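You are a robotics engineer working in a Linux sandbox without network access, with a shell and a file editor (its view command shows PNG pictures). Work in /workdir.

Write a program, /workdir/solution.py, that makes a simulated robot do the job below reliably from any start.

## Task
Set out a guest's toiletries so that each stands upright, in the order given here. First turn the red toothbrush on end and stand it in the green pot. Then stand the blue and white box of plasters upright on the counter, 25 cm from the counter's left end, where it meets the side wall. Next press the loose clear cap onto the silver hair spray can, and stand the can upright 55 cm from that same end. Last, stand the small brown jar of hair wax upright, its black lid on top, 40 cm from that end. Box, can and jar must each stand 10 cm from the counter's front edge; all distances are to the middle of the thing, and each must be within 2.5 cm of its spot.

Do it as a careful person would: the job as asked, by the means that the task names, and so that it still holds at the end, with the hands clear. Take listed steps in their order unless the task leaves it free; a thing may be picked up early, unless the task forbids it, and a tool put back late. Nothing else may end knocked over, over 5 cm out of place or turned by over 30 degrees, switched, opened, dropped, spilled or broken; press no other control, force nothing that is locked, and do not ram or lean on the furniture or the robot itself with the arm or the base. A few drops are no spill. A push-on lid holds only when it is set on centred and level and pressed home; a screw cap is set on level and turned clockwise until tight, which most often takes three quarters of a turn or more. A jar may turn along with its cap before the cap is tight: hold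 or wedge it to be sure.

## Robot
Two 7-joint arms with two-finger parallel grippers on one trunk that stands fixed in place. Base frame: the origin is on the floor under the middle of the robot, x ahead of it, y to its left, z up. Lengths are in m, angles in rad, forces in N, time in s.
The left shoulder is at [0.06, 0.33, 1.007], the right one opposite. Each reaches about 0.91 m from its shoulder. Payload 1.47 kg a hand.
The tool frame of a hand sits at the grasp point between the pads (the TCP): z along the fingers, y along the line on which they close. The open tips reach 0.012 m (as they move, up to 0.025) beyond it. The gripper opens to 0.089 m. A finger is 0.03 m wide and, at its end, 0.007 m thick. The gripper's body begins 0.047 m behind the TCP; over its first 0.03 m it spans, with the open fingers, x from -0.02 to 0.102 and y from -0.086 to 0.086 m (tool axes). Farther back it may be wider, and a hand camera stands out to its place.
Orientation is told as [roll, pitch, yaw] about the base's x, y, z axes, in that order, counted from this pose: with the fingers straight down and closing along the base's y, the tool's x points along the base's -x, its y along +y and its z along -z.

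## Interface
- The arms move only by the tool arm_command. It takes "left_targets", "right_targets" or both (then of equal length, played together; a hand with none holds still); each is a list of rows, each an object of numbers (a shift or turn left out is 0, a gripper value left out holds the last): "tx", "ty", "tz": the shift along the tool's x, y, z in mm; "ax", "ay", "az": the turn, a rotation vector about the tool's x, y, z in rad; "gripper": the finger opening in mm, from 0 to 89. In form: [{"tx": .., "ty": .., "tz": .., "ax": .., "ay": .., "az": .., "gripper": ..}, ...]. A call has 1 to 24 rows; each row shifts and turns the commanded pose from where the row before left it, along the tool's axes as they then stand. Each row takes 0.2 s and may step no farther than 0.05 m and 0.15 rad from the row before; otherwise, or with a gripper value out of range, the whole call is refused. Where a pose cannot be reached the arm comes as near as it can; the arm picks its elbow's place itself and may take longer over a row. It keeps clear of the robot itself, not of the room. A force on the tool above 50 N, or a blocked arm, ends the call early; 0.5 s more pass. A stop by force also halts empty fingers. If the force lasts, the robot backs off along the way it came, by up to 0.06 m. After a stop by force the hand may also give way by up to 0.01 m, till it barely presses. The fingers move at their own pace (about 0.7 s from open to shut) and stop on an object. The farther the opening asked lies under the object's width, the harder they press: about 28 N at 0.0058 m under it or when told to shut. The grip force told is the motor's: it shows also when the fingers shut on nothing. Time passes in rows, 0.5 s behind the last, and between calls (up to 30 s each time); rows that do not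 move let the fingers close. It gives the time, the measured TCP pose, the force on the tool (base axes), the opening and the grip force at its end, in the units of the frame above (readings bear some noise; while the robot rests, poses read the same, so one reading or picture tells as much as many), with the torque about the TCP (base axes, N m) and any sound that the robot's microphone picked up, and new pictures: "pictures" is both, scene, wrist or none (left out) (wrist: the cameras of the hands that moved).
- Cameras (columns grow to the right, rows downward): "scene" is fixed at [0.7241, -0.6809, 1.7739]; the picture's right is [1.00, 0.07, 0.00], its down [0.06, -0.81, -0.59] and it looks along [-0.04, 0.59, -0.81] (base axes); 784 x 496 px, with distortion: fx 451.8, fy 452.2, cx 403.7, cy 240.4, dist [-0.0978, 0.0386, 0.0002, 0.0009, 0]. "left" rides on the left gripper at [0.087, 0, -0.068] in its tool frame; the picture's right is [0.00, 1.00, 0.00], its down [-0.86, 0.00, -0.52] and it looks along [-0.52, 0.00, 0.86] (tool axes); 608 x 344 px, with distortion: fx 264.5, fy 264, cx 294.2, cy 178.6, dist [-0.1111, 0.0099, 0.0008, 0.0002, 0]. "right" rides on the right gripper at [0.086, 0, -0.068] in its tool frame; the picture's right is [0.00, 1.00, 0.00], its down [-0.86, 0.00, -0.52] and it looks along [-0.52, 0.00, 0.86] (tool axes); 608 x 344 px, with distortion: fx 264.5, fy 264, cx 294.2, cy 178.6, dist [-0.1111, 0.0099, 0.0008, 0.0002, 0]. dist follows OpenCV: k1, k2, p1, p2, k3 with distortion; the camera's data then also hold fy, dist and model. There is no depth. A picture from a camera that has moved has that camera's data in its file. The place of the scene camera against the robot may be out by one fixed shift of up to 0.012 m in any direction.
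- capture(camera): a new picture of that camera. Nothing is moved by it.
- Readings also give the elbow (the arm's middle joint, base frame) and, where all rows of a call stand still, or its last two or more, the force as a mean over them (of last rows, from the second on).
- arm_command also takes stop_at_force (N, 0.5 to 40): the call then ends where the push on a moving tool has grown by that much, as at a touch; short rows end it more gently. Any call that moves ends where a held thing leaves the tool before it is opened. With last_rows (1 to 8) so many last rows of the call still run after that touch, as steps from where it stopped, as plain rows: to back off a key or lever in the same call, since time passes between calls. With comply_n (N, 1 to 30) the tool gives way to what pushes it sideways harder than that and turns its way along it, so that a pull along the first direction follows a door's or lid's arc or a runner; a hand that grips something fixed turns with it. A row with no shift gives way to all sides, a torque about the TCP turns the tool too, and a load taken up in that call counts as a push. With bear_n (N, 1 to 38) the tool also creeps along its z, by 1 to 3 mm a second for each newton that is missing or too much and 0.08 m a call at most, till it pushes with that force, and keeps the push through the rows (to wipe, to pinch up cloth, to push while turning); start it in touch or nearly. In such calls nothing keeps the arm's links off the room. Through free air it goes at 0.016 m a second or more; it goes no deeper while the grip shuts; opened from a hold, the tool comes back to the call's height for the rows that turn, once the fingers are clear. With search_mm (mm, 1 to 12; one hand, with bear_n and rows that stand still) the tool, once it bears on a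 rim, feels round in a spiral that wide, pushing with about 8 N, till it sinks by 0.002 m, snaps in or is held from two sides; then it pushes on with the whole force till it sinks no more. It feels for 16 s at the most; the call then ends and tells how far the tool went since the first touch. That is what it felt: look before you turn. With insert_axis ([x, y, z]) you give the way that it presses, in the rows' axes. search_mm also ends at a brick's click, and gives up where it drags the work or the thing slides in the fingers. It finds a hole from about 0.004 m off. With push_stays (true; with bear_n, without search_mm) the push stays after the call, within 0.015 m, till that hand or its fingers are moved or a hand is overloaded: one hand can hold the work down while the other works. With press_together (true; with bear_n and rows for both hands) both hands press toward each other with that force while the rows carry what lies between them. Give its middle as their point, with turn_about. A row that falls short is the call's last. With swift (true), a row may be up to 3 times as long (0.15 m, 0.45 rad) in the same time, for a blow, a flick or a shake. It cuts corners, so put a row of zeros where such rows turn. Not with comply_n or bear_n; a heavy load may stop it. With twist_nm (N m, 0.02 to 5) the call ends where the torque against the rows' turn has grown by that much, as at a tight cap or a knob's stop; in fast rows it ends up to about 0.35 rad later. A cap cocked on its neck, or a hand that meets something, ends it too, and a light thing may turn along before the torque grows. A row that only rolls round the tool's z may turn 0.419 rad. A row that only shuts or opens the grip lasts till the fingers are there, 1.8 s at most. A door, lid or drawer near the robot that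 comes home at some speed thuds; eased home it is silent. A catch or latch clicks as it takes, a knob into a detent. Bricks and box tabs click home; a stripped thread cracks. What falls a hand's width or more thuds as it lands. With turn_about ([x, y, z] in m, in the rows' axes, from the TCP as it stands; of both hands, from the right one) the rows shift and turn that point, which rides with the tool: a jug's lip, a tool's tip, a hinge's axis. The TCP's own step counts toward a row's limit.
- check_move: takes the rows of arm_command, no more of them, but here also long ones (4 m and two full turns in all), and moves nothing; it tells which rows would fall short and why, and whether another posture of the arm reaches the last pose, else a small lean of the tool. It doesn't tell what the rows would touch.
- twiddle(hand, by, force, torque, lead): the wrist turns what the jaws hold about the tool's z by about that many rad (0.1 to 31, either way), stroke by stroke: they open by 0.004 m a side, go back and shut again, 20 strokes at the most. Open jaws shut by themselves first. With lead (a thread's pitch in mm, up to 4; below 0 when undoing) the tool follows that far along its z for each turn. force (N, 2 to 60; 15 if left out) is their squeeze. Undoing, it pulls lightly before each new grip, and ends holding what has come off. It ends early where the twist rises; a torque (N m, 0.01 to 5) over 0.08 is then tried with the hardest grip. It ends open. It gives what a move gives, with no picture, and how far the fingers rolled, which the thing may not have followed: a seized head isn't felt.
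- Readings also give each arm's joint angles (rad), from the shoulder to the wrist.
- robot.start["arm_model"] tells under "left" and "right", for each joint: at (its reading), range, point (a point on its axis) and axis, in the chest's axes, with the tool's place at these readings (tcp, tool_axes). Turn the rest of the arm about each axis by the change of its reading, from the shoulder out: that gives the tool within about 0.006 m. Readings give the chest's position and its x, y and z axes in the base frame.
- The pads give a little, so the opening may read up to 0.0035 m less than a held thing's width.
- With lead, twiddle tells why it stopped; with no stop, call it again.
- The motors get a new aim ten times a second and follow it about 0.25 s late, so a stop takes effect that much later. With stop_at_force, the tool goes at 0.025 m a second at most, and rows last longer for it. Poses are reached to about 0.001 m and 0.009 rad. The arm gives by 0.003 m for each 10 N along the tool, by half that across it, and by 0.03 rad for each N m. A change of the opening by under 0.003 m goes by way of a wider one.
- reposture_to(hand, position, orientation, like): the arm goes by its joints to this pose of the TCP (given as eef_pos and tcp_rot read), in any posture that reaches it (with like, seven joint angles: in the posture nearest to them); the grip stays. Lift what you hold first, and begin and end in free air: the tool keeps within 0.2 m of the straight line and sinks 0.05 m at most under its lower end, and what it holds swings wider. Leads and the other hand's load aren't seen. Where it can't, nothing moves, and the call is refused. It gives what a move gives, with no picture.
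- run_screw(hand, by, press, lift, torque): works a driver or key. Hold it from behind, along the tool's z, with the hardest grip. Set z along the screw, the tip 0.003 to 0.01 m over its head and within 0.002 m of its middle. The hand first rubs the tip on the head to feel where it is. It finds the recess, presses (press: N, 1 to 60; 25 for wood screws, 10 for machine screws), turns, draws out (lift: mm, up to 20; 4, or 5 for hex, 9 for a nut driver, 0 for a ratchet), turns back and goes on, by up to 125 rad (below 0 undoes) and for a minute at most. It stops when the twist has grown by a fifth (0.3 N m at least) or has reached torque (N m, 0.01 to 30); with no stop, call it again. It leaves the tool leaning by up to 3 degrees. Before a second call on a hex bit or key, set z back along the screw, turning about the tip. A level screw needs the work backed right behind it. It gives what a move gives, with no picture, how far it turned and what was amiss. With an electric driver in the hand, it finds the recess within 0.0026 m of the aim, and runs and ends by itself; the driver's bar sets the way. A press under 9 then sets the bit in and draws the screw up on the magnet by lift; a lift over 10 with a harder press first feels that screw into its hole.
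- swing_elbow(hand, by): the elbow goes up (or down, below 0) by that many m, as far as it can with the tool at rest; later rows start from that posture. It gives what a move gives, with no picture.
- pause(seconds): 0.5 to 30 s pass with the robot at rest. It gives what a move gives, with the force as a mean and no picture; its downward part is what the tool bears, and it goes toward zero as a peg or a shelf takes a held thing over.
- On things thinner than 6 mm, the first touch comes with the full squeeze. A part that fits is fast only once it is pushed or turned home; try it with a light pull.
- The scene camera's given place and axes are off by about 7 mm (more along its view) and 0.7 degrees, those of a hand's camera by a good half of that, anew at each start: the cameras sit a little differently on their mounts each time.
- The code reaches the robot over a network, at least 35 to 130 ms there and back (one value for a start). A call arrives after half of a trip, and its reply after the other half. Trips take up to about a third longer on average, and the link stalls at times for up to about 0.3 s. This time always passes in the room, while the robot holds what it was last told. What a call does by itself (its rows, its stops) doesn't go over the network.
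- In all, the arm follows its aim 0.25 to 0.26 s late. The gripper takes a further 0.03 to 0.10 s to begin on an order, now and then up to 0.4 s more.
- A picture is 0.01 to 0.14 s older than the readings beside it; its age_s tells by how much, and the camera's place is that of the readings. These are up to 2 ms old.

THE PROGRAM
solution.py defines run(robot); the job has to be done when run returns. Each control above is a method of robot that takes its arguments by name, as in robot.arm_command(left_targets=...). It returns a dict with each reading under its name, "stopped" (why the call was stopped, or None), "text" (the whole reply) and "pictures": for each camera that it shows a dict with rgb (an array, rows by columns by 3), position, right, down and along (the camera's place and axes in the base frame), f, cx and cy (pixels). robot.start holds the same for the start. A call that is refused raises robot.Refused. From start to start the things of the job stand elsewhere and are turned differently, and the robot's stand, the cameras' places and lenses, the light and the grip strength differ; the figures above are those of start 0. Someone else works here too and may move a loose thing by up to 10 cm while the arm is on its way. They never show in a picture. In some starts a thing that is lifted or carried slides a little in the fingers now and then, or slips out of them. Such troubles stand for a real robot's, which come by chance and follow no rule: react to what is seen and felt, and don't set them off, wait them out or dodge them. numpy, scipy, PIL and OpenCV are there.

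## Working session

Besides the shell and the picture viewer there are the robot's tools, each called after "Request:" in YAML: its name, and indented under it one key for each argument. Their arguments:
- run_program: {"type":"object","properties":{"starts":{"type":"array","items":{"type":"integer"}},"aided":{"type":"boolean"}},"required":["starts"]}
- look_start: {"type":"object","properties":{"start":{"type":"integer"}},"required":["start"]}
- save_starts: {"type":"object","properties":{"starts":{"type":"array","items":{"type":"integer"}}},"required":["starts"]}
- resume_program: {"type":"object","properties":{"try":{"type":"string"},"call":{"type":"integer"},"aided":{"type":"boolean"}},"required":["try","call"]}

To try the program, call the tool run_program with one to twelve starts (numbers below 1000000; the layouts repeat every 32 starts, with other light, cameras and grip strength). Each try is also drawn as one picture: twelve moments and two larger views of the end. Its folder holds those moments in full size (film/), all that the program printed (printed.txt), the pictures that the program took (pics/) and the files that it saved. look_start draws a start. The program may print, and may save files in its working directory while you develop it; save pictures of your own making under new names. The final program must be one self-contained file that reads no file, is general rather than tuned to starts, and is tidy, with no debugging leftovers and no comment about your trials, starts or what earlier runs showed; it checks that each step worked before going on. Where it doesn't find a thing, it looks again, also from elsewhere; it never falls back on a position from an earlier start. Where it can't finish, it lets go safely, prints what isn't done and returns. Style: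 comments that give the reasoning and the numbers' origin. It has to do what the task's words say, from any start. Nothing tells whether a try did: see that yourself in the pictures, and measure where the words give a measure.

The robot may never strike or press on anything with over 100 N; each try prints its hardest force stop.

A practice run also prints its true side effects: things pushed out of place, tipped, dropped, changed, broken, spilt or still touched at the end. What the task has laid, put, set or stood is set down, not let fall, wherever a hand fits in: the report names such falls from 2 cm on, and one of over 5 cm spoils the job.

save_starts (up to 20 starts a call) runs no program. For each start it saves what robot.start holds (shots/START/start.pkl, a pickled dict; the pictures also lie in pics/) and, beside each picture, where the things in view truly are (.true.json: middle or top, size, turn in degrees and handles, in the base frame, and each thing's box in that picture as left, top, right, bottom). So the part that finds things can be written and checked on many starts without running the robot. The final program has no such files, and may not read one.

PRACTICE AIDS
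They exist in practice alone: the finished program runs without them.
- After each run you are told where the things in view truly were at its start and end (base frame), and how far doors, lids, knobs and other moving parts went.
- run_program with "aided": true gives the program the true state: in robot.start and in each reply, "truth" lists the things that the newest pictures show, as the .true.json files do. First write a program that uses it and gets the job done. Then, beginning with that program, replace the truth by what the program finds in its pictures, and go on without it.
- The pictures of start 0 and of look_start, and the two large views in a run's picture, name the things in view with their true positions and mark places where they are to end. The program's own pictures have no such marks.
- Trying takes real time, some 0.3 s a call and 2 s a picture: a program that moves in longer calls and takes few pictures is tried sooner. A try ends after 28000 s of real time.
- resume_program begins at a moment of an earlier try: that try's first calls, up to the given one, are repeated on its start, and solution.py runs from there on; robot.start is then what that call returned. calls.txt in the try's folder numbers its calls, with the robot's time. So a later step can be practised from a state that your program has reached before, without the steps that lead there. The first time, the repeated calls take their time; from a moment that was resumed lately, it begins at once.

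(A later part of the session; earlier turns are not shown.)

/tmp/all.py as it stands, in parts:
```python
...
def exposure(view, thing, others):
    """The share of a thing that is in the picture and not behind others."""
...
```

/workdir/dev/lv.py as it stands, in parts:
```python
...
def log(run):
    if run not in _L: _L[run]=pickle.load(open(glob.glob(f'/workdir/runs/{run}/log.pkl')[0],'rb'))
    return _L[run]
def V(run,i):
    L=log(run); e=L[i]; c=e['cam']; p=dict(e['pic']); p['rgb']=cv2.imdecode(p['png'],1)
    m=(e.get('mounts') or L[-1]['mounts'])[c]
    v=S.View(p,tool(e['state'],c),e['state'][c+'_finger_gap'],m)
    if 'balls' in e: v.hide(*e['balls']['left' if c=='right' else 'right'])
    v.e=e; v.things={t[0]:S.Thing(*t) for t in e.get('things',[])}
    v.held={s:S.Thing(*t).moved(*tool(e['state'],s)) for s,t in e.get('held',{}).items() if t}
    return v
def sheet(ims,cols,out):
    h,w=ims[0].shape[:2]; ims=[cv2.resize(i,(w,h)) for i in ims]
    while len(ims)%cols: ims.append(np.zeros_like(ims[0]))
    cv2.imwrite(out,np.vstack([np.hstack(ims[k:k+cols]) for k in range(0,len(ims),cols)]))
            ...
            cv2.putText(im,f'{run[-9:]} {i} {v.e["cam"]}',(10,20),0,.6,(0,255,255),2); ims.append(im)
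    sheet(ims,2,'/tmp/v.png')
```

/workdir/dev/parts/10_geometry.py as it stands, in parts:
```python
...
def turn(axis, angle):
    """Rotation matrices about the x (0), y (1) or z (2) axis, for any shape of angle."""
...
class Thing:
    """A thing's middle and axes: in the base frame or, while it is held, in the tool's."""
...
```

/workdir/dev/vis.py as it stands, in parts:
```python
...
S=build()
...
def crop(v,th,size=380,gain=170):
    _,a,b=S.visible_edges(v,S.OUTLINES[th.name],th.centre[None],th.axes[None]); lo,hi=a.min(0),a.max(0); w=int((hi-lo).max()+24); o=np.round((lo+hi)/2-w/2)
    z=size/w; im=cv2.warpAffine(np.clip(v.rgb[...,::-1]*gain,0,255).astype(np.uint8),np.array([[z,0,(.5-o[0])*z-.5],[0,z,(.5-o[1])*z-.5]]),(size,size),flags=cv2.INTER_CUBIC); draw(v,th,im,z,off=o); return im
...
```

Request:
run_program:
  starts: [1,2,11,3,12,7,8,13]
  aided: true

```text
start 1: the program ran to its end; ended at 602 s after 292 calls; force stops 0; side effects: none; picture: runs/020_start1/film.png
truly, at the start (base frame, m): toothbrush middle [0.47, -0.477, 0.824], turned 96.0 degrees; toothbrush pot top [0.525, -0.303, 0.822], turned 18.0 degrees; box of plasters middle [0.409, 0.427, 0.868], turned -40.0 degrees; short counter top [0.765, 0.17, 0.816], turned -90.0 degrees; hair spray can middle [0.552, -0.012, 0.91], turned -64.0 degrees; hair wax tin middle [0.58, 0.08, 0.85], turned -90.0 degrees; spray button middle [0.552, -0.012, 1.013], slid to -0.0 (shut 0.0, open 0.003); wax tin lid middle [0.58, 0.08, 0.88], turned -90.0 degrees; toothbrush pot middle [0.525, -0.303, 0.866], turned 18.0 degrees; hair spray cap middle [0.58, 0.18, 0.846], turned -90.0 degrees
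truly, at the end (base frame, m): toothbrush middle [0.518, -0.279, 0.916], turned 107.0 degrees; toothbrush pot top [0.525, -0.303, 0.822], turned 18.0 degrees; box of plasters middle [0.477, 0.23, 0.868], turned -120.0 degrees; short counter top [0.765, 0.17, 0.816], turned -90.0 degrees; hair spray can middle [0.48, -0.069, 0.91], turned -49.0 degrees; hair wax tin middle [0.481, 0.081, 0.85], turned 166.0 degrees; spray button middle [0.48, -0.069, 1.013], slid to -0.0 (shut 0.0, open 0.003); hair spray cap middle [0.48, -0.069, 0.997], turned 138.0 degrees; wax tin lid middle [0.481, 0.081, 0.88], turned 166.0 degrees; toothbrush pot middle [0.525, -0.303, 0.866], turned 18.0 degrees; nail brush middle [0.73, 0.08, 0.833], turned -5.0 degrees; sponge middle [0.73, -0.03, 0.832]
truly, parts that move: spray button slides from 0 (shut) to 3 (open) mm: -0 at the start, -0 to -0 on the way, -0 at the end; left cupboard door turns from 0 (shut) to 95 (open) degrees: 0 at the start, 0 to 0 on the way, 0 at the end; top towel drawer slides from 0 (shut) to 400 (open) mm: 0 at the start, 0 to 0 on the way, 0 at the end; second towel drawer slides from 0 (shut) to 400 (open) mm: 0 at the start, 0 to 0 on the way, 0 at the end; shower gel bottle flip lid turns from 0 (shut) to 150 (open) degrees: -0 at the start, -0 to -0 on the way, -0 at the end; spray bottle trigger turns from 0 (shut) to 20 (open) degrees: -0 at the start, -0 to -0 on the way, -0 at the end
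Starting anew, as the box has moved.
forced ('cap', 'frac', 0.8, 0)
Starting anew, as the cap slipped out of the fingers.
Starting anew, as the cap slipped out of the fingers.
Done: the toothbrush stands in the pot, and box, capped can and jar stand on their spots.
['missing cap', 'make way cap', 'missing cap', 'make way cap', 'missing cap']

start 2: the program ran to its end; ended at 258 s after 152 calls; force stops 0; side effects: none; picture: runs/020_start2/film.png
truly, at the start (base frame, m): toothbrush middle [0.51, -0.4, 0.824], turned -159.0 degrees; toothbrush pot top [0.508, -0.21, 0.822], turned 59.0 degrees; box of plasters middle [0.524, 0.403, 0.868], turned -40.0 degrees; short counter top [0.765, 0.22, 0.816], turned -90.0 degrees; hair spray can middle [0.396, 0.011, 0.91], turned 91.0 degrees; hair wax tin middle [0.58, 0.13, 0.85], turned -90.0 degrees; spray button middle [0.396, 0.011, 1.013], slid to -0.0 (shut 0.0, open 0.003); toothbrush pot middle [0.508, -0.21, 0.866], turned 59.0 degrees; wax tin lid middle [0.58, 0.13, 0.88], turned -90.0 degrees; hair spray cap middle [0.58, 0.23, 0.846], turned -90.0 degrees
truly, at the end (base frame, m): toothbrush middle [0.495, -0.189, 0.915], turned 123.0 degrees; toothbrush pot top [0.508, -0.21, 0.822], turned 59.0 degrees; box of plasters middle [0.482, 0.283, 0.868], turned -90.0 degrees; short counter top [0.765, 0.22, 0.816], turned -90.0 degrees; hair spray can middle [0.479, -0.02, 0.91], turned 90.0 degrees; hair wax tin middle [0.479, 0.129, 0.85], turned -90.0 degrees; spray button middle [0.479, -0.02, 1.013], slid to -0.0 (shut 0.0, open 0.003); hair spray cap middle [0.479, -0.02, 0.997], turned -33.0 degrees; wax tin lid middle [0.479, 0.129, 0.88], turned -90.0 degrees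; nail brush middle [0.73, 0.13, 0.833], turned -5.0 degrees; sponge middle [0.73, 0.02, 0.832]; toothbrush pot middle [0.508, -0.21, 0.866], turned 59.0 degrees
truly, parts that move: spray button slides from 0 (shut) to 3 (open) mm: -0 at the start, -0 to -0 on the way, -0 at the end; left cupboard door turns from 0 (shut) to 95 (open) degrees: 0 at the start, 0 to 0 on the way, 0 at the end; top towel drawer slides from 0 (shut) to 400 (open) mm: 0 at the start, 0 to 0 on the way, 0 at the end; second towel drawer slides from 0 (shut) to 400 (open) mm: 0 at the start, 0 to 0 on the way, 0 at the end
forced ('cap', 'frac', 0.6, 0)
Starting anew, as the cap slipped out of the fingers.
Done: the toothbrush stands in the pot, and box, capped can and jar stand on their spots.
['missing cap']

start 11: the program ran to its end; ended at 722 s after 489 calls; force stops 0; side effects: hair spray/cap tipped; picture: runs/020_start11/film.png
truly, at the start (base frame, m): toothbrush middle [0.583, -0.316, 0.824], turned 121.0 degrees; toothbrush pot top [0.54, -0.142, 0.822], turned 129.0 degrees; box of plasters middle [0.481, 0.218, 0.868], turned -40.0 degrees; short counter top [0.765, 0.27, 0.816], turned -90.0 degrees; hair spray can middle [0.49, 0.115, 0.91], turned 143.0 degrees; hair wax tin middle [0.58, 0.18, 0.85], turned -90.0 degrees; spray button middle [0.49, 0.115, 1.013], slid to -0.0 (shut 0.0, open 0.003); toothbrush pot middle [0.54, -0.142, 0.866], turned 129.0 degrees; wax tin lid middle [0.58, 0.18, 0.88], turned -90.0 degrees; hair spray cap middle [0.58, 0.28, 0.846], turned -90.0 degrees
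truly, at the end (base frame, m): toothbrush middle [0.534, -0.117, 0.915], turned 105.0 degrees; toothbrush pot top [0.54, -0.142, 0.822], turned 129.0 degrees; box of plasters middle [0.483, 0.332, 0.868], turned -165.0 degrees; short counter top [0.765, 0.27, 0.816], turned -90.0 degrees; hair spray can middle [0.49, 0.115, 0.91], turned 143.0 degrees; hair wax tin middle [0.58, 0.18, 0.85], turned -90.0 degrees; hair spray cap middle [0.512, 0.264, 0.842], turned 79.0 degrees; wax tin lid middle [0.58, 0.18, 0.88], turned -90.0 degrees; spray button middle [0.49, 0.115, 1.013], slid to -0.0 (shut 0.0, open 0.003); nail brush middle [0.73, 0.18, 0.833], turned -5.0 degrees; face cloth middle [0.765, 0.378, 0.82]; top towel drawer middle [0.593, 0.294, 0.657], slid to 0.0 (shut 0.0, open 0.4); sponge middle [0.73, 0.07, 0.832]
truly, parts that move: spray button slides from 0 (shut) to 3 (open) mm: -0 at the start, -0 to -0 on the way, -0 at the end; drain stopper slides from 0 (shut) to 11 (open) mm: -0 at the start, -0 to -0 on the way, -0 at the end; soap pump slides from 0 (shut) to 15 (open) mm: -0 at the start, -0 to -0 on the way, -0 at the end; left cupboard door turns from 0 (shut) to 95 (open) degrees: 0 at the start, 0 to 0 on the way, 0 at the end; top towel drawer slides from 0 (shut) to 400 (open) mm: 0 at the start, 0 to 0 on the way, 0 at the end; second towel drawer slides from 0 (shut) to 400 (open) mm: 0 at the start, 0 to 0 on the way, 0 at the end
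forced ('cap', 'frac', 0.9, 0)
Starting anew, as the cap slipped out of the fingers.
Stopped: too many attempts to press the cap onto the can. Not done: press the cap onto the can; stand the can on its spot; stand the jar on its spot.
['missing cap', 'make way cap', 'make way cap', 'make way cap', 'make way cap', 'make way cap', 'make way cap', 'make way cap', 'make way cap', 'make way cap']

start 3: the program ran to its end; ended at 261 s after 145 calls; force stops 0; side effects: none; picture: runs/020_start3/film.png
truly, at the start (base frame, m): toothbrush middle [0.521, -0.362, 0.824], turned -90.0 degrees; toothbrush pot top [0.432, -0.2, 0.822], turned 109.0 degrees; box of plasters middle [0.561, 0.476, 0.868], turned -40.0 degrees; short counter top [0.765, 0.22, 0.816], turned -90.0 degrees; hair spray can middle [0.503, 0.109, 0.91], turned 73.0 degrees; hair wax tin middle [0.58, 0.13, 0.85], turned -90.0 degrees; spray button middle [0.503, 0.109, 1.013], slid to -0.0 (shut 0.0, open 0.003); toothbrush pot middle [0.432, -0.2, 0.866], turned 109.0 degrees; wax tin lid middle [0.58, 0.13, 0.88], turned -90.0 degrees; hair spray cap middle [0.58, 0.23, 0.846], turned -90.0 degrees
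truly, at the end (base frame, m): toothbrush middle [0.421, -0.176, 0.916], turned 121.0 degrees; toothbrush pot top [0.432, -0.2, 0.822], turned 109.0 degrees; box of plasters middle [0.481, 0.278, 0.868], turned 89.0 degrees; short counter top [0.765, 0.22, 0.816], turned -90.0 degrees; hair spray can middle [0.479, -0.02, 0.91], turned 73.0 degrees; hair wax tin middle [0.48, 0.129, 0.85], turned -75.0 degrees; spray button middle [0.479, -0.02, 1.013], slid to -0.0 (shut 0.0, open 0.003); hair spray cap middle [0.479, -0.02, 0.997], turned -105.0 degrees; wax tin lid middle [0.48, 0.129, 0.88], turned -75.0 degrees; nail brush middle [0.73, 0.13, 0.833], turned -5.0 degrees; toothbrush pot middle [0.432, -0.2, 0.866], turned 109.0 degrees; sponge middle [0.73, 0.02, 0.832]
truly, parts that move: spray button slides from 0 (shut) to 3 (open) mm: -0 at the start, -0 to -0 on the way, -0 at the end; drain stopper slides from 0 (shut) to 11 (open) mm: -0 at the start, -0 to -0 on the way, -0 at the end; left cupboard door turns from 0 (shut) to 95 (open) degrees: 0 at the start, 0 to 0 on the way, 0 at the end; top towel drawer slides from 0 (shut) to 400 (open) mm: 0 at the start, 0 to 0 on the way, 0 at the end; second towel drawer slides from 0 (shut) to 400 (open) mm: 0 at the start, 0 to 0 on the way, 0 at the end
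forced ('brush', 'frac', 0.8, 0)
Starting anew, as the brush slipped out of the fingers.
Done: the toothbrush stands in the pot, and box, capped can and jar stand on their spots.
['missing brush']

start 12: the program ran to its end; ended at 109 s after 45 calls; force stops 0; side effects: toothbrush on the floor; picture: runs/020_start12/film.png
truly, at the start (base frame, m): toothbrush middle [0.498, -0.113, 0.824], turned 94.0 degrees; toothbrush pot top [0.636, -0.237, 0.822], turned -62.0 degrees; box of plasters middle [0.651, 0.391, 0.868], turned -40.0 degrees; short counter top [0.815, 0.27, 0.816], turned -90.0 degrees; hair spray can middle [0.54, 0.025, 0.91], turned 93.0 degrees; hair wax tin middle [0.63, 0.18, 0.85], turned -90.0 degrees; spray button middle [0.54, 0.025, 1.013], slid to -0.0 (shut 0.0, open 0.003)
truly, at the end (base frame, m): toothbrush pot top [0.636, -0.237, 0.822], turned -62.0 degrees; box of plasters middle [0.651, 0.391, 0.868], turned -40.0 degrees; short counter top [0.815, 0.27, 0.816], turned -90.0 degrees; hair spray can middle [0.54, 0.025, 0.91], turned 93.0 degrees; hair wax tin middle [0.63, 0.18, 0.85], turned -90.0 degrees; spray button middle [0.54, 0.025, 1.013], slid to -0.0 (shut 0.0, open 0.003); wax tin lid middle [0.63, 0.18, 0.88], turned -90.0 degrees; hair spray cap middle [0.63, 0.28, 0.846], turned -90.0 degrees; toothbrush pot middle [0.636, -0.237, 0.866], turned -62.0 degrees; nail brush middle [0.78, 0.18, 0.833], turned -5.0 degrees; sponge middle [0.78, 0.07, 0.832]; face cloth middle [0.815, 0.378, 0.82]
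truly, parts that move: spray button slides from 0 (shut) to 3 (open) mm: -0 at the start, -0 to -0 on the way, -0 at the end; left cupboard door turns from 0 (shut) to 95 (open) degrees: 0 at the start, 0 to 0 on the way, 0 at the end; top towel drawer slides from 0 (shut) to 400 (open) mm: 0 at the start, 0 to 0 on the way, 0 at the end
forced ('brush', 'frac', 0.6, 0)
Starting anew, as the brush slipped out of the fingers.
Stopped: cannot find the brush. Not done: stand the toothbrush in the pot; stand the box on its spot; press the cap onto the can; stand the can on its spot; stand the jar on its spot.
['missing brush']

start 7: the program ran to its end; ended at 165 s after 73 calls; force stops 0; side effects: plaster box tipped; plaster box was dropped, not set down; box of plasters was let fall 14 cm into its place; picture: runs/020_start7/film.png
truly, at the start (base frame, m): toothbrush middle [0.518, -0.35, 0.824], turned -113.0 degrees; toothbrush pot top [0.647, -0.33, 0.822], turned -77.0 degrees; box of plasters middle [0.568, 0.36, 0.868], turned -40.0 degrees; short counter top [0.815, 0.17, 0.816], turned -90.0 degrees; hair spray can middle [0.464, -0.047, 0.91], turned 118.0 degrees; hair wax tin middle [0.63, 0.08, 0.85], turned -90.0 degrees; spray button middle [0.464, -0.047, 1.013], slid to -0.0 (shut 0.0, open 0.003); wax tin lid middle [0.63, 0.08, 0.88], turned -90.0 degrees
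truly, at the end (base frame, m): toothbrush middle [0.668, -0.344, 0.916], turned -28.0 degrees; toothbrush pot top [0.647, -0.33, 0.822], turned -77.0 degrees; box of plasters middle [0.46, 0.173, 0.829], turned -88.0 degrees; short counter top [0.815, 0.17, 0.816], turned -90.0 degrees; hair spray can middle [0.464, -0.047, 0.91], turned 118.0 degrees; hair wax tin middle [0.63, 0.08, 0.85], turned -90.0 degrees; spray button middle [0.464, -0.047, 1.013], slid to -0.0 (shut 0.0, open 0.003); wax tin lid middle [0.63, 0.08, 0.88], turned -90.0 degrees; sponge middle [0.78, -0.03, 0.832]; toothbrush pot middle [0.647, -0.33, 0.866], turned -77.0 degrees; nail brush middle [0.78, 0.08, 0.833], turned -5.0 degrees; hair spray cap middle [0.63, 0.18, 0.846], turned -90.0 degrees
truly, parts that move: spray button slides from 0 (shut) to 3 (open) mm: -0 at the start, -0 to -0 on the way, -0 at the end; left cupboard door turns from 0 (shut) to 95 (open) degrees: 0 at the start, 0 to 0 on the way, 0 at the end; soap pump slides from 0 (shut) to 15 (open) mm: -0 at the start, -0 to -0 on the way, -0 at the end; drain stopper slides from 0 (shut) to 11 (open) mm: -0 at the start, -0 to -0 on the way, -0 at the end; top towel drawer slides from 0 (shut) to 400 (open) mm: 0 at the start, 0 to 0 on the way, 0 at the end
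forced ('box', 'tip', 0.05, 0.7)
Starting anew, as the box slipped out of the fingers.
Stopped: cannot find the box. Not done: stand the box on its spot; press the cap onto the can; stand the can on its spot; stand the jar on its spot.
['missing box']

start 8: the program ran to its end; ended at 264 s after 145 calls; force stops 0; side effects: wax tin was dropped, not set down; picture: runs/020_start8/film.png
truly, at the start (base frame, m): toothbrush middle [0.448, -0.154, 0.824], turned 24.0 degrees; toothbrush pot top [0.543, -0.419, 0.822], turned 127.0 degrees; box of plasters middle [0.542, 0.31, 0.868], turned -40.0 degrees; short counter top [0.765, 0.17, 0.816], turned -90.0 degrees; hair spray can middle [0.41, 0.073, 0.91], turned 25.0 degrees; hair wax tin middle [0.58, 0.08, 0.85], turned -90.0 degrees; spray button middle [0.41, 0.073, 1.013], slid to -0.0 (shut 0.0, open 0.003); wax tin lid middle [0.58, 0.08, 0.88], turned -90.0 degrees; hair spray cap middle [0.58, 0.18, 0.846], turned -90.0 degrees
truly, at the end (base frame, m): toothbrush middle [0.544, -0.445, 0.916], turned -88.0 degrees; toothbrush pot top [0.543, -0.419, 0.822], turned 127.0 degrees; box of plasters middle [0.485, 0.231, 0.868], turned -76.0 degrees; short counter top [0.765, 0.17, 0.816], turned -90.0 degrees; hair spray can middle [0.482, -0.07, 0.91], turned 25.0 degrees; hair wax tin middle [0.484, 0.08, 0.85], turned -32.0 degrees; spray button middle [0.482, -0.07, 1.013], slid to -0.0 (shut 0.0, open 0.003); hair spray cap middle [0.482, -0.07, 0.997], turned -45.0 degrees; wax tin lid middle [0.484, 0.08, 0.88], turned -32.0 degrees; toothbrush pot middle [0.543, -0.419, 0.866], turned 127.0 degrees; nail brush middle [0.73, 0.08, 0.833], turned -5.0 degrees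; sponge middle [0.73, -0.03, 0.832]
truly, parts that move: spray button slides from 0 (shut) to 3 (open) mm: -0 at the start, -0 to -0 on the way, -0 at the end; top towel drawer slides from 0 (shut) to 400 (open) mm: 0 at the start, 0 to 0 on the way, 0 at the end; left cupboard door turns from 0 (shut) to 95 (open) degrees: 0 at the start, 0 to 0 on the way, 0 at the end; second towel drawer slides from 0 (shut) to 400 (open) mm: 0 at the start, 0 to 0 on the way, 0 at the end
forced ('jar', 'tip', 0.05, 1.0)
Starting anew, as the jar slipped out of the fingers.
Done: the toothbrush stands in the pot, and box, capped can and jar stand on their spots.
['missing jar']

start 13: the program ran to its end; ended at 269 s after 146 calls; force stops 0; side effects: plaster box tipped; plaster box was dropped, not set down; box of plasters was let fall 12 cm into its place; picture: runs/020_start13/film.png
truly, at the start (base frame, m): toothbrush middle [0.438, -0.424, 0.824], turned 96.0 degrees; toothbrush pot top [0.607, -0.209, 0.822], turned -28.0 degrees; box of plasters middle [0.565, 0.319, 0.868], turned -40.0 degrees; short counter top [0.765, 0.22, 0.816], turned -90.0 degrees; hair spray can middle [0.446, 0.07, 0.91], turned -54.0 degrees; hair wax tin middle [0.58, 0.13, 0.85], turned -90.0 degrees; spray button middle [0.446, 0.07, 1.013], slid to -0.0 (shut 0.0, open 0.003); wax tin lid middle [0.58, 0.13, 0.88], turned -90.0 degrees; hair spray cap middle [0.58, 0.23, 0.846], turned -90.0 degrees; toothbrush pot middle [0.607, -0.209, 0.866], turned -28.0 degrees
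truly, at the end (base frame, m): 
truly, parts that move: spray button slides from 0 (shut) to 3 (open) mm: -0 at the start, -0 to -0 on the way, -0 at the end; left cupboard door turns from 0 (shut) to 95 (open) degrees: 0 at the start, 0 to 0 on the way, 0 at the end; soap pump slides from 0 (shut) to 15 (open) mm: -0 at the start, -0 to -0 on the way, -0 at the end; top towel drawer slides from 0 (shut) to 400 (open) mm: 0 at the start, 0 to 0 on the way, 0 at the end; second towel drawer slides from 0 (shut) to 400 (open) mm: 0 at the start, 0 to 0 on the way, 0 at the end
forced ('box', 'tip', 0.08, 0.4)
Starting anew, as the box slipped out of the fingers.
Done: the toothbrush stands in the pot, and box, capped can and jar stand on their spots.
['missing box']
```

```bash
cd /workdir/dev; echo == 13; grep -v 'plan_pick.*None' ../runs/020_start13/log.txt | sed -n '/FORCED/,$p' | grep 'box\|!!' | cut -c1-200 | head -34; grep END ../runs/020_start13/log.txt; echo == 1; grep -B8 'box has moved' ../runs/020_start1/log.txt | grep box | cut -c1-200
```

```text
== 13
[ 55  115.6] !! FORCED DROP ('box', 'tip', 0.08, 0.4) [0.48, 0.28, 1.04, 7.85, 0.41, 0.0]
[ 56  116.6]   !! box of plasters moved [0.481, 0.298, 0.999] -> [0.557, 0.328, 0.829] tilt 90 yaw -90.0->-86.0 hands [0.23 0.86]
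[ 59  120.6]   let go box [481.1, 298.2, 999.2] up [0.0, -0.39, 0.92] x [0.0, -0.92, -0.39] err [-75.9, -29.8, 170.2] tilt 90 yaw -86.0
[ 59  120.6] !! TROUBLE the box slipped out of the fingers
[ 59  120.6] !! find missing {'box'}
[ 63  127.5]       fit n=1197 v=2 d=0.43 s=0.20 box [582.8, 337.7, 868.5] up [0.0, 0.0, 1.0] x [0.03, -1.0, 0.0] err [25.8, 9.7, 39.5] tilt 90 yaw -86.0
[ 63  127.5]       fit n=4465 v=2 d=0.68 s=0.01 box [655.6, -342.6, 868.5] up [0.0, 0.0, 1.0] x [0.4, -0.91, 0.0] err [98.6, -670.6, 39.5] tilt 90 yaw -86.0
[ 63  127.5]       fit n=1197 v=2 d=0.45 s=0.16 box [584.9, 351.6, 852.0] up [0.08, -1.0, 0.0] x [0.0, -0.0, -1.0] err [27.9, 23.6, 23.0] tilt 90 yaw -86.0
[ 63  127.5]       fit n=4465 v=2 d=0.75 s=0.01 box [682.5, -410.4, 852.0] up [0.35, -0.94, 0.0] x [0.0, -0.0, -1.0] err [125.5, -738.4, 23.0] tilt 90 yaw -86.0
[ 63  127.5]       fit n=1197 v=2 d=0.46 s=0.42 box [557.4, 327.8, 829.0] up [-1.0, -0.07, 0.0] x [0.07, -1.0, 0.0] err [0.4, -0.2, 0.0] tilt 90 yaw -86.0
[ 63  127.5]       fit n=4465 v=2 d=0.74 s=0.01 box [650.1, -388.5, 829.0] up [0.38, -0.93, 0.0] x [0.93, 0.38, 0.0] err [93.1, -716.5, 0.0] tilt 90 yaw -86.0
[ 63  127.5] plan_pick left box [0.53, 0.33, 0.84, 6.35, 0.52, 0.0] 0.8s
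[ 67  136.9]       fit n=1 v=1 d=0.36 s=0.52 box [557.2, 328.2, 829.0] up [-1.0, -0.08, 0.0] x [0.08, -1.0, 0.0] err [0.2, 0.2, 0.0] tilt 90 yaw -86.0
[ 70  139.9]       fit n=1 v=1 d=0.17 s=0.49 box [557.2, 328.2, 829.0] up [-1.0, -0.05, 0.0] x [0.05, -1.0, 0.0] err [0.2, 0.2, 0.0] tilt 90 yaw -86.0
[ 70  139.9]       fit n=49 v=1 d=0.17 s=0.49 box [557.8, 328.2, 829.0] up [1.0, 0.06, 0.0] x [-0.06, 1.0, 0.0] err [0.8, 0.2, 0.0] tilt 90 yaw -86.0
[ 73  144.4]       fit n=1 v=1 d=0.13 s=0.44 box [555.3, 327.9, 829.0] up [-1.0, -0.06, 0.0] x [0.06, -1.0, 0.0] err [-1.7, -0.1, 0.0] tilt 90 yaw -86.0
[ 73  144.4]       fit n=49 v=1 d=0.13 s=0.44 box [555.8, 327.9, 829.0] up [1.0, 0.06, 0.0] x [-0.06, 1.0, 0.0] err [-1.2, -0.1, 0.0] tilt 90 yaw -86.0
[ 75  147.3]   holding box 0.0706 err [0.1, -0.1, 0.0] tilt 90 yaw -87.0
[ 79  154.2]   carried to [0.5, 0.29, 0.89, 6.54, -1.05, 0.0] 0.0706 0.9s box err [0.5, -0.3, 0.7] tilt 179 yaw -75.0
[ 81  157.6]   let go box [481.5, 282.9, 869.2] up [-0.0, -0.01, 1.0] x [0.26, -0.97, -0.0] err [-0.5, -0.1, 0.2] tilt 179 yaw -75.0
[ 84  159.5]       fit n=1 v=1 d=0.13 s=0.43 box [478.5, 282.1, 868.5] up [0.0, 0.0, 1.0] x [0.28, -0.96, 0.0] err [-3.5, -0.9, -0.5] tilt 179 yaw -75.0
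[ 84  159.5]       fit n=49 v=1 d=0.13 s=0.43 box [478.8, 282.3, 868.5] up [0.0, 0.0, 1.0] x [0.29, -0.96, 0.0] err [-3.2, -0.7, -0.5] tilt 179 yaw -75.0
[102  193.8]       fit n=1 v=1 d=0.41 s=0.22 box [481.1, 282.8, 868.5] up [0.0, 0.0, 1.0] x [0.27, -0.96, 0.0] err [-0.9, -0.2, -0.5] tilt 179 yaw -75.0
[102  193.8]       fit n=49 v=1 d=0.41 s=0.01 box [481.2, 282.7, 868.5] up [0.0, 0.0, 1.0] x [0.26, -0.96, 0.0] err [-0.8, -0.3, -0.5] tilt 179 yaw -75.0
[112  210.9]       fit n=1 v=1 d=0.43 s=0.21 box [481.5, 283.7, 868.5] up [0.0, 0.0, 1.0] x [0.26, -0.96, 0.0] err [-0.5, 0.7, -0.5] tilt 179 yaw -75.0
[112  210.9]       fit n=49 v=1 d=0.43 s=0.01 box [481.5, 283.7, 868.5] up [0.0, 0.0, 1.0] x [0.26, -0.96, 0.0] err [-0.5, 0.7, -0.5] tilt 179 yaw -75.0
[117  216.2]       fit n=1 v=1 d=0.45 s=0.22 box [481.5, 282.6, 868.5] up [0.0, 0.0, 1.0] x [0.25, -0.97, 0.0] err [-0.5, -0.4, -0.5] tilt 179 yaw -75.0
[117  216.2]       fit n=49 v=1 d=0.45 s=0.01 box [481.5, 282.6, 868.5] up [0.0, 0.0, 1.0] x [0.25, -0.97, 0.0] err [-0.5, -0.4, -0.5] tilt 179 yaw -75.0
[121  221.9]       fit n=1 v=1 d=0.34 s=0.26 box [481.7, 283.4, 868.5] up [0.0, 0.0, 1.0] x [0.23, -0.97, 0.0] err [-0.3, 0.4, -0.5] tilt 179 yaw -75.0
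[121  221.9]       fit n=49 v=1 d=0.34 s=0.01 box [481.8, 283.3, 868.5] up [0.0, 0.0, 1.0] x [0.23, -0.97, 0.0] err [-0.2, 0.3, -0.5] tilt 179 yaw -75.0
[124  224.6]       fit n=1 v=1 d=0.25 s=0.21 box [481.1, 287.6, 868.5] up [0.0, 0.0, 1.0] x [0.25, -0.97, 0.0] err [-0.9, 4.6, -0.5] tilt 179 yaw -75.0
[124  224.6]       fit n=49 v=1 d=0.27 s=0.01 box [447.9, 313.8, 868.5] up [0.0, 0.0, 1.0] x [0.15, -0.99, 0.0] err [-34.1, 30.8, -0.5] tilt 179 yaw -75.0
[139  242.7]       fit n=1 v=1 d=0.26 s=0.12 box [481.2, 286.0, 868.5] up [0.0, 0.0, 1.0] x [0.31, -0.95, 0.0] err [-0.8, 3.0, -0.5] tilt 179 yaw -75.0
[139  242.7]       fit n=49 v=1 d=0.28 s=0.01 box [501.4, 305.5, 868.5] up [0.0, 0.0, 1.0] x [0.05, -1.0, 0.0] err [19.4, 22.5, -0.5] tilt 179 yaw -75.0
[146  268.4] END pot [609.5, -209.6, 866.0] up [0.0, 0.0, 1.0] x [1.0, 0.0, 0.0] err [2.5, -0.6, 0.0] tilt None yaw -28.0
[146  268.4] END brush [618.0, -181.5, 914.0] up [0.06, 0.24, 0.97] x [0.0, 0.97, -0.24] err [4.0, 2.5, -1.0] tilt 76 yaw 78.0
[146  268.4] END box [478.5, 282.1, 868.5] up [0.0, 0.0, 1.0] x [0.28, -0.96, 0.0] err [-3.5, -0.9, -0.5] tilt 179 yaw -75.0
[146  268.4] END capped [482.3, -16.2, 921.5] up [-0.0, -0.0, 1.0] x [1.0, -0.01, -0.0] err [36.3, -86.2, 11.5] tilt 0 yaw -54.0
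[146  268.4] END jar [481.6, 131.1, 852.0] up [0.0, 0.0, 1.0] x [1.0, -0.0, -0.0] err [-98.4, 1.1, 2.0] tilt 0 yaw -90.0
== 1
[ 47  104.5]       fit n=1 v=1 d=0.21 s=0.36 box [402.4, 432.5, 868.5] up [0.0, 0.0, 1.0] x [0.78, -0.63, 0.0] err [-6.6, 5.5, 0.5] tilt 0 yaw -40.0
[ 47  104.5]       fit n=42 v=1 d=0.21 s=0.36 box [402.4, 432.5, 868.5] up [0.0, 0.0, 1.0] x [0.78, -0.63, 0.0] err [-6.6, 5.5, 0.5] tilt 0 yaw -40.0
[ 50  110.3]       fit n=1 v=1 d=0.15 s=0.31 box [399.1, 435.5, 868.5] up [0.0, 0.0, 1.0] x [0.75, -0.66, 0.0] err [-9.9, 8.5, -0.5] tilt 0 yaw -40.0
[ 50  110.3]       fit n=42 v=1 d=0.15 s=0.40 box [408.9, 427.3, 868.5] up [0.0, 0.0, 1.0] x [0.77, -0.64, 0.0] err [-0.1, 0.3, -0.5] tilt 0 yaw -40.0
[ 50  110.3] !! TROUBLE the box has moved
```

```bash
cd /workdir/dev; echo == 1; sed -n '/FORCED/,$p' ../runs/020_start1/log.txt | grep -v 'fit n=\| view \|feel [46] False' | cut -c1-170 | head -64; echo == 11;  sed -n '/FORCED/,$p' ../runs/020_start11/log.txt | grep -v 'fit n=\| view \|feel' | cut -c1-150 | head -36
```

```text
== 1
[ 89  184.6] !! FORCED DROP ('cap', 'frac', 0.8, 0) [0.57, 0.09, 1.05, 4.09, 0.21, 0.0]
[ 90  185.8]   !! hair spray cap moved [0.569, 0.094, 1.032] -> [0.493, 0.099, 0.842] tilt 90 yaw -153.0->-114.0 hands [0.22 0.65]
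[ 90  185.8]    heard: thud
[ 91  187.4]   !! hair spray cap moved [0.493, 0.099, 0.842] -> [0.478, 0.062, 0.842] tilt 90 yaw -114.0->68.0 hands [0.22 0.61]
[ 91  187.4]    load 0.13
[ 93  190.2]   let go cap [567.6, 91.8, 1029.4] up [0.01, -0.0, 1.0] x [0.42, -0.91, -0.0] err [89.6, 29.8, 187.4] tilt 90 yaw 68.0
[ 93  190.2] !! TROUBLE the cap slipped out of the fingers
[ 93  190.2] !! find missing {'cap'}
[ 97  199.1]   straightened left [-0.17, -0.2, 0.8, 1.81, 0.02, 0.99, 0.26] -> [0.16, -0.15, 0.52, 1.81, -0.08, 0.99, 0.33] [0.6, -0.0, 0.0, 3.3, -4.0, 5.3]
[ 98  199.1] plan_pick left cap None 23.7s
[ 99  229.3] plan_pick right cap None 40.9s
[ 99  229.3] !! TROUBLE neither hand can bring the cap to its place
[ 99  229.3] !! make way cap
[ 99  229.3] plan_pick left cap [0.47, 0.06, 0.85, 5.89, 0.87, 0.15] 0.9s
[ 99  229.3] plan_pick left jar [0.58, 0.08, 0.88, 6.81, 0.0, 0.0] 3.0s
[111  273.9]   holding jar 0.055 err [0.6, 0.4, 2.0] tilt 0 yaw -90.0
[117  288.4]   carried to [0.46, 0.36, 0.88, 5.5, 0.0, 0.0] 0.055 0.9s jar err [0.7, -0.2, 1.9] tilt 0 yaw -165.0
[118  290.7]    feel 2.5 True short of aim [0.8, 0.6, 30.0] F [0.5, -0.7, -0.1] gap 0.055
[119  291.9]   let go jar [463.0, 363.3, 852.0] up [-0.0, -0.0, 1.0] x [0.26, -0.97, -0.0] err [0.0, -0.7, 2.0] tilt 0 yaw -165.0
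[122  293.6] plan_pick left cap [0.47, 0.07, 0.85, 5.89, 0.87, 0.0] 5.5s
[134  315.4]   holding cap 0.0509 err [1.8, -0.5, -0.0] tilt 91 yaw 67.0
[140  327.4]   carried to [0.58, 0.12, 0.85, 7.85, -0.7, 0.0] 0.0509 0.9s cap err [-0.9, 33.6, -22.7] tilt 81 yaw -175.0
[141  330.2]    feel 2.5 True short of aim [0.8, 1.0, 19.4] F [-0.1, 1.2, 0.9] gap 0.0509
[142  331.2]   let go cap [582.0, 123.3, 835.4] up [-0.0, -0.01, 1.0] x [0.0, -1.0, -0.01] err [9.0, 20.3, -6.6] tilt 90 yaw -180.0
[147  336.5] !! find missing {'cap'}
[149  343.8]   straightened left [-0.72, -0.69, 0.78, 2.04, 0.27, 1.16, 0.4] -> [-0.29, -0.5, 0.52, 2.05, -0.05, 1.12, 0.65] [0.2, -0.3, 0.2, 6.1, 1.0, -0.9]
[153  350.3]   straightened left [-0.19, -0.22, 0.84, 1.79, -0.16, 1.1, 0.72] -> [0.1, -0.16, 0.6, 1.79, -0.26, 1.12, 0.78] [-0.3, -1.0, 1.1, -0.1, 2.0, 2.6]
[154  350.3] plan_pick left cap None 0.1s
[155  356.3] plan_pick right cap None 0.3s
[155  356.3] !! TROUBLE neither hand can bring the cap to its place
[155  356.3] !! make way cap
[155  356.3] plan_pick left cap [0.58, 0.1, 0.85, 4.7, -0.35, 0.0] 0.9s
[155  356.3] plan_pick left can [0.55, -0.01, 0.94, 7.07, 1.05, 0.0] 2.8s
[164  375.5]   holding can 0.0462 err [-0.3, -0.2, 8.5] tilt 0 yaw -64.0
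[167  386.9]    feel 6 True short of aim [1.0, 0.4, 13.1] F [0.6, 0.2, -0.9] gap 0.0462
[170  388.3]   carried to [0.61, 0.3, 0.94, 7.33, 1.05, 0.0] 0.0462 0.6s can err [-0.4, -0.3, 36.7] tilt 0 yaw -49.0
[171  390.6]    feel 2.5 True short of aim [0.5, 0.2, 58.0] F [0.0, -0.1, -0.3] gap 0.0462
[172  391.6]   let go can [612.5, 302.4, 946.6] up [-0.0, -0.0, 1.0] x [0.97, 0.26, 0.0] err [0.5, 0.4, 36.6] tilt 0 yaw -49.0
[175  393.6] plan_pick left cap [0.57, 0.1, 0.85, 4.7, -0.35, 0.0] 0.7s
[188  413.2]   holding cap 0.051 err [-0.5, -0.5, -1.0] tilt 90 yaw -180.0
[193  422.8]   carried to [0.61, 0.09, 0.85, 7.33, 1.22, 0.0] 0.051 0.7s cap err [0.4, 0.6, -1.7] tilt 2 yaw 14.0
[194  425.1]    feel 2.5 True short of aim [1.1, 0.5, 29.3] F [-0.3, 0.6, 1.3] gap 0.051
[195  426.1]   let go cap [612.2, 92.6, 845.3] up [0.0, 0.0, 1.0] x [0.5, 0.87, -0.0] err [1.2, 2.6, -0.7] tilt 0 yaw 14.0
[200  435.0]   straightened left [1.54, -0.02, -0.7, 1.62, -0.5, 1.38, 1.29] -> [1.1, -0.01, -0.27, 1.62, -0.49, 1.38, 1.29] [0.3, 0.2, -0.4, 2.1, 8.0, 0.9]
[200  435.0] plan_pick left cap [0.61, 0.09, 0.86, 5.76, 0.0, 0.0] 2.4s
[211  450.1]    feel 2.5 True short of aim [0.5, -0.5, 8.0] F [-0.8, -0.8, 0.4] gap 0.0
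[217  459.3]   holding cap 0.0513 err [1.1, -0.0, 0.0] tilt 0 yaw 14.0
[218  463.0]   !! hair spray cap moved [0.61, 0.089, 0.846] -> [0.597, 0.091, 0.846] tilt 0 yaw 14.0->18.0 hands [0.16 0.67]
[218  463.0]   !! stop: stopped in row 13 (left hand): the held thing left the tool; the commanded pose is now the measured one
[218  463.0]    heard: thud
[220  465.2]   let go cap [610.9, 89.3, 990.1] up [-0.0, -0.0, 1.0] x [0.5, 0.87, 0.0] err [13.9, -1.7, 144.1] tilt 0 yaw 18.0
[220  465.2] !! TROUBLE the cap slipped out of the fingers
[220  465.2] !! find missing {'cap'}
[222  470.3]   straightened left [0.86, -0.21, -0.18, 1.69, -0.48, 1.43, 1.1] -> [0.19, -0.22, 0.38, 1.7, -0.33, 1.38, 1.0] [1.1, -0.5, 0.3, 2.5, -5.0, 1.8]
[225  472.6] plan_pick left cap [0.6, 0.09, 0.86, 5.76, 0.0, 0.0] 4.1s
[236  491.4]    feel 2.5 True short of aim [0.7, 0.2, 7.7] F [0.0, 1.0, 0.6] gap 0.0
[242  500.8]   holding cap 0.0513 err [0.8, -0.2, 0.0] tilt 0 yaw 18.0
[247  511.4]     inhand cap shift [0.0, -0.0, -0.5] turn 0.000 | old err [-0.6, 1.3, -0.3] tilt 0 yaw 138.0 | new err [-0.6, 1.3, 0.2] tilt 0 yaw 138.0
[248  513.1]   carried to [0.61, 0.3, 1.01, 7.85, 0.0, 0.0] 0.0513 1.4s cap err [-0.2, 1.4, -0.1] tilt 0 yaw 138.0
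[249  518.1]    feel 3 True short of aim [-0.2, 0.1, 26.3] F [0.8, -0.7, 0.9] gap 0.0513
[250  521.8]    heard: snap
[250  521.8]    feel 16 True short of aim [0.8, -0.0, 20.2] F [-1.1, 0.6, 0.7] gap 0.0513
[252  525.2]    load 1.68
[257  532.5]   carried to [0.48, -0.07, 1.01, 7.85, 0.0, 0.0] 0.0513 1.0s capped err [-0.5, 1.0, 11.5] tilt 1 yaw -49.0
== 11
[ 74  148.1] !! FORCED DROP ('cap', 'frac', 0.9, 0) [0.54, 0.21, 1.04, 4.19, 0.21, 0.0]
[ 75  149.3]   !! hair spray cap moved [0.538, 0.205, 1.031] -> [0.477, 0.259, 0.853] tilt 116 yaw 45.0->41.0 hands [0.21 0.77]
[ 75  149.3]    heard: thud, thud
[ 76  150.9]   !! hair spray cap moved [0.477, 0.259, 0.853] -> [0.512, 0.264, 0.842] tilt 90 yaw 41.0->79.0 hands [0.21 0.79]
[ 76  150.9]    load 0.12
[ 78  153.8]   let go cap [537.5, 205.3, 1030.9] up [0.01, -0.0, 1.0] x [-0.7, 0.71, 0.01] err [25.5, -58.7, 188.9] tilt 90 yaw 79.0
[ 78  153.8] !! TROUBLE the cap slipped out of the fingers
[ 78  153.8] !! find missing {'cap'}
[ 80  160.6]   straightened left [-0.96, -0.79, 0.65, 2.14, 0.66, 1.22, -0.46] -> [-0.44, -0.61, 0.36, 2.18, 0.29, 1.06, -0.18] [-0.7, 0.2, -0.2, -4.9
[ 83  164.5]   straightened left [-0.48, -0.54, 0.82, 1.98, 0.24, 1.07, 0.29] -> [-0.12, -0.4, 0.58, 1.99, -0.01, 1.04, 0.48] [-0.5, -1.1, 0.2, -2.6, 
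[ 84  164.5] plan_pick left cap None 0.1s
[ 85  170.7] plan_pick right cap None 0.1s
[ 85  170.7] !! TROUBLE neither hand can bring the cap to its place
[ 85  170.7] !! make way cap
[ 85  170.7] plan_pick left cap None 0.1s
[ 85  170.7] plan_pick right cap None 0.1s
[ 85  170.7] plan_pick left cap None 0.1s
[ 85  170.7] plan_pick right cap None 0.1s
[ 85  170.7] plan_pick left cap [0.5, 0.27, 0.85, 6.08, 0.87, 0.0] 0.6s
[ 85  170.7] plan_pick left box [0.48, 0.33, 0.91, 7.86, 0.0, 0.0] 4.7s
[ 97  190.5]   holding box 0.0239 err [-0.4, -5.1, -0.5] tilt 0 yaw -90.0
[102  198.3]   carried to [0.46, 0.46, 0.91, 6.81, 0.0, 0.0] 0.0239 1.5s box err [-4.0, -2.7, -0.3] tilt 0 yaw -150.0
[104  202.1]   let go box [458.1, 461.3, 868.4] up [0.0, 0.0, 1.0] x [-0.86, -0.5, 0.0] err [-3.9, -2.7, 0.4] tilt 0 yaw -150.0
[107  204.0] plan_pick left box [0.46, 0.46, 0.91, 6.82, 0.0, 0.0] 1.5s
[119  219.2]   holding box 0.0244 err [-3.5, -3.0, -0.5] tilt 0 yaw -150.0
[124  225.2]   carried to [0.48, 0.33, 0.91, 6.54, -0.0, 0.0] 0.0241 0.7s box err [-4.3, -1.7, 0.5] tilt 0 yaw -165.0
[126  229.0]   let go box [479.4, 331.6, 868.6] up [0.0, -0.0, 1.0] x [-0.96, -0.26, -0.0] err [-4.6, -1.4, 0.6] tilt 0 yaw -165.0
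[129  230.8] plan_pick left cap None 0.0s
[130  236.2] plan_pick right cap None 0.0s
[130  236.2] !! TROUBLE neither hand can bring the cap to its place
[130  236.2] !! make way cap
[130  236.2] plan_pick left cap None 0.0s
[130  236.2] plan_pick right cap None 0.0s
[130  236.2] plan_pick left cap None 0.0s
[130  236.2] plan_pick right cap None 0.0s
[130  236.2] plan_pick left cap [0.5, 0.27, 0.85, 6.09, 0.87, 0.0] 0.7s
```

```bash
cd /workdir/dev; export OMP_NUM_THREADS=1 OPENBLAS_NUM_THREADS=1; cat > t_b.py <<'E'
from lv import *
ims=[]
def box_at(v):
    t=v.e['truth']['box of plasters']; c=np.array(t['centre'])
    return S.Thing('box',c,S.turn(2,np.radians(t['yaw']))@(S.turn(0,np.pi/2) if c[2]<.84 else np.eye(3)))
for run,ns in (('020_start13',(61,63,66,69,73,83,101,120,145)),('020_start7',(61,63,65,67,69,71,73)),('020_start3',(8,55))):
    L=log(run)
    for n in ns:
        c=[i for i,e in enumerate(L) if abs(e['n']-n)<=1 and e['cam']=='left']
        if not c: continue
        v=V(run,c[0]); th=box_at(v)
        if S.exposure(v,th,[])<.4: continue
        im=crop(v,th,300); cv2.putText(im,f'{run[-7:]} {c[0]}',(5,15),0,.5,(0,255,255),1); ims.append(im)
sheet(ims,5,'/tmp/v.png')
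E
python t_b.py; sed -n '/FORCED/,$p' ../runs/020_start12/log.txt | cut -c1-170 | head -5; grep 'plan_pick\|holding' ../runs/020_start12/log.txt; awk '/^\[13[4-9]|^\[14[0-2]/' ../runs/020_start1/log.txt | grep -v 'fit n' | cut -c1-150
```

```text
[ 25   58.2] !! FORCED DROP ('brush', 'frac', 0.6, 0) [0.5, -0.07, 0.99, -1.57, -1.4, 0.0]
[ 27   60.9]    load 0.26
[ 29   63.1]   let go brush [495.6, -60.6, 946.8] up [-0.0, 0.17, 0.98] x [-0.0, 0.98, -0.17] err [15.6, -9.6, 13.8] tilt 86 yaw 89.0
[ 29   63.1] !! TROUBLE the brush slipped out of the fingers
[ 29   63.1] !! find missing {'brush'}
[ 10   33.9] plan_pick right brush [0.49, -0.08, 0.84, -1.5, 0.0, 0.0] 2.5s
[ 24   53.3]   holding brush 0.0097 err [0.5, 2.3, -1.0] tilt 1 yaw 93.0
[134  315.4]   holding cap 0.0509 err [1.8, -0.5, -0.0] tilt 91 yaw 67.0
[138  327.4]    feel 6 False short of aim [0.9, 0.3, 0.3] F [0.2, 0.1, -1.1] gap 0.0509
[138  327.4]     view left 50 [0.58, 0.12, 0.87, 7.85, -0.7, 0.0]
[139  327.4]     view right 51 [0.35, -0.42, 1.21, -1.89, -0.44, 0.0]
[140  327.4]   carried to [0.58, 0.12, 0.85, 7.85, -0.7, 0.0] 0.0509 0.9s cap err [-0.9, 33.6, -22.7] tilt 81 yaw -175.0
[141  330.2]    feel 2.5 True short of aim [0.8, 1.0, 19.4] F [-0.1, 1.2, 0.9] gap 0.0509
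[142  331.2]   let go cap [582.0, 123.3, 835.4] up [-0.0, -0.01, 1.0] x [0.0, -1.0, -0.01] err [9.0, 20.3, -6.6] tilt 90 yaw -180.0
```

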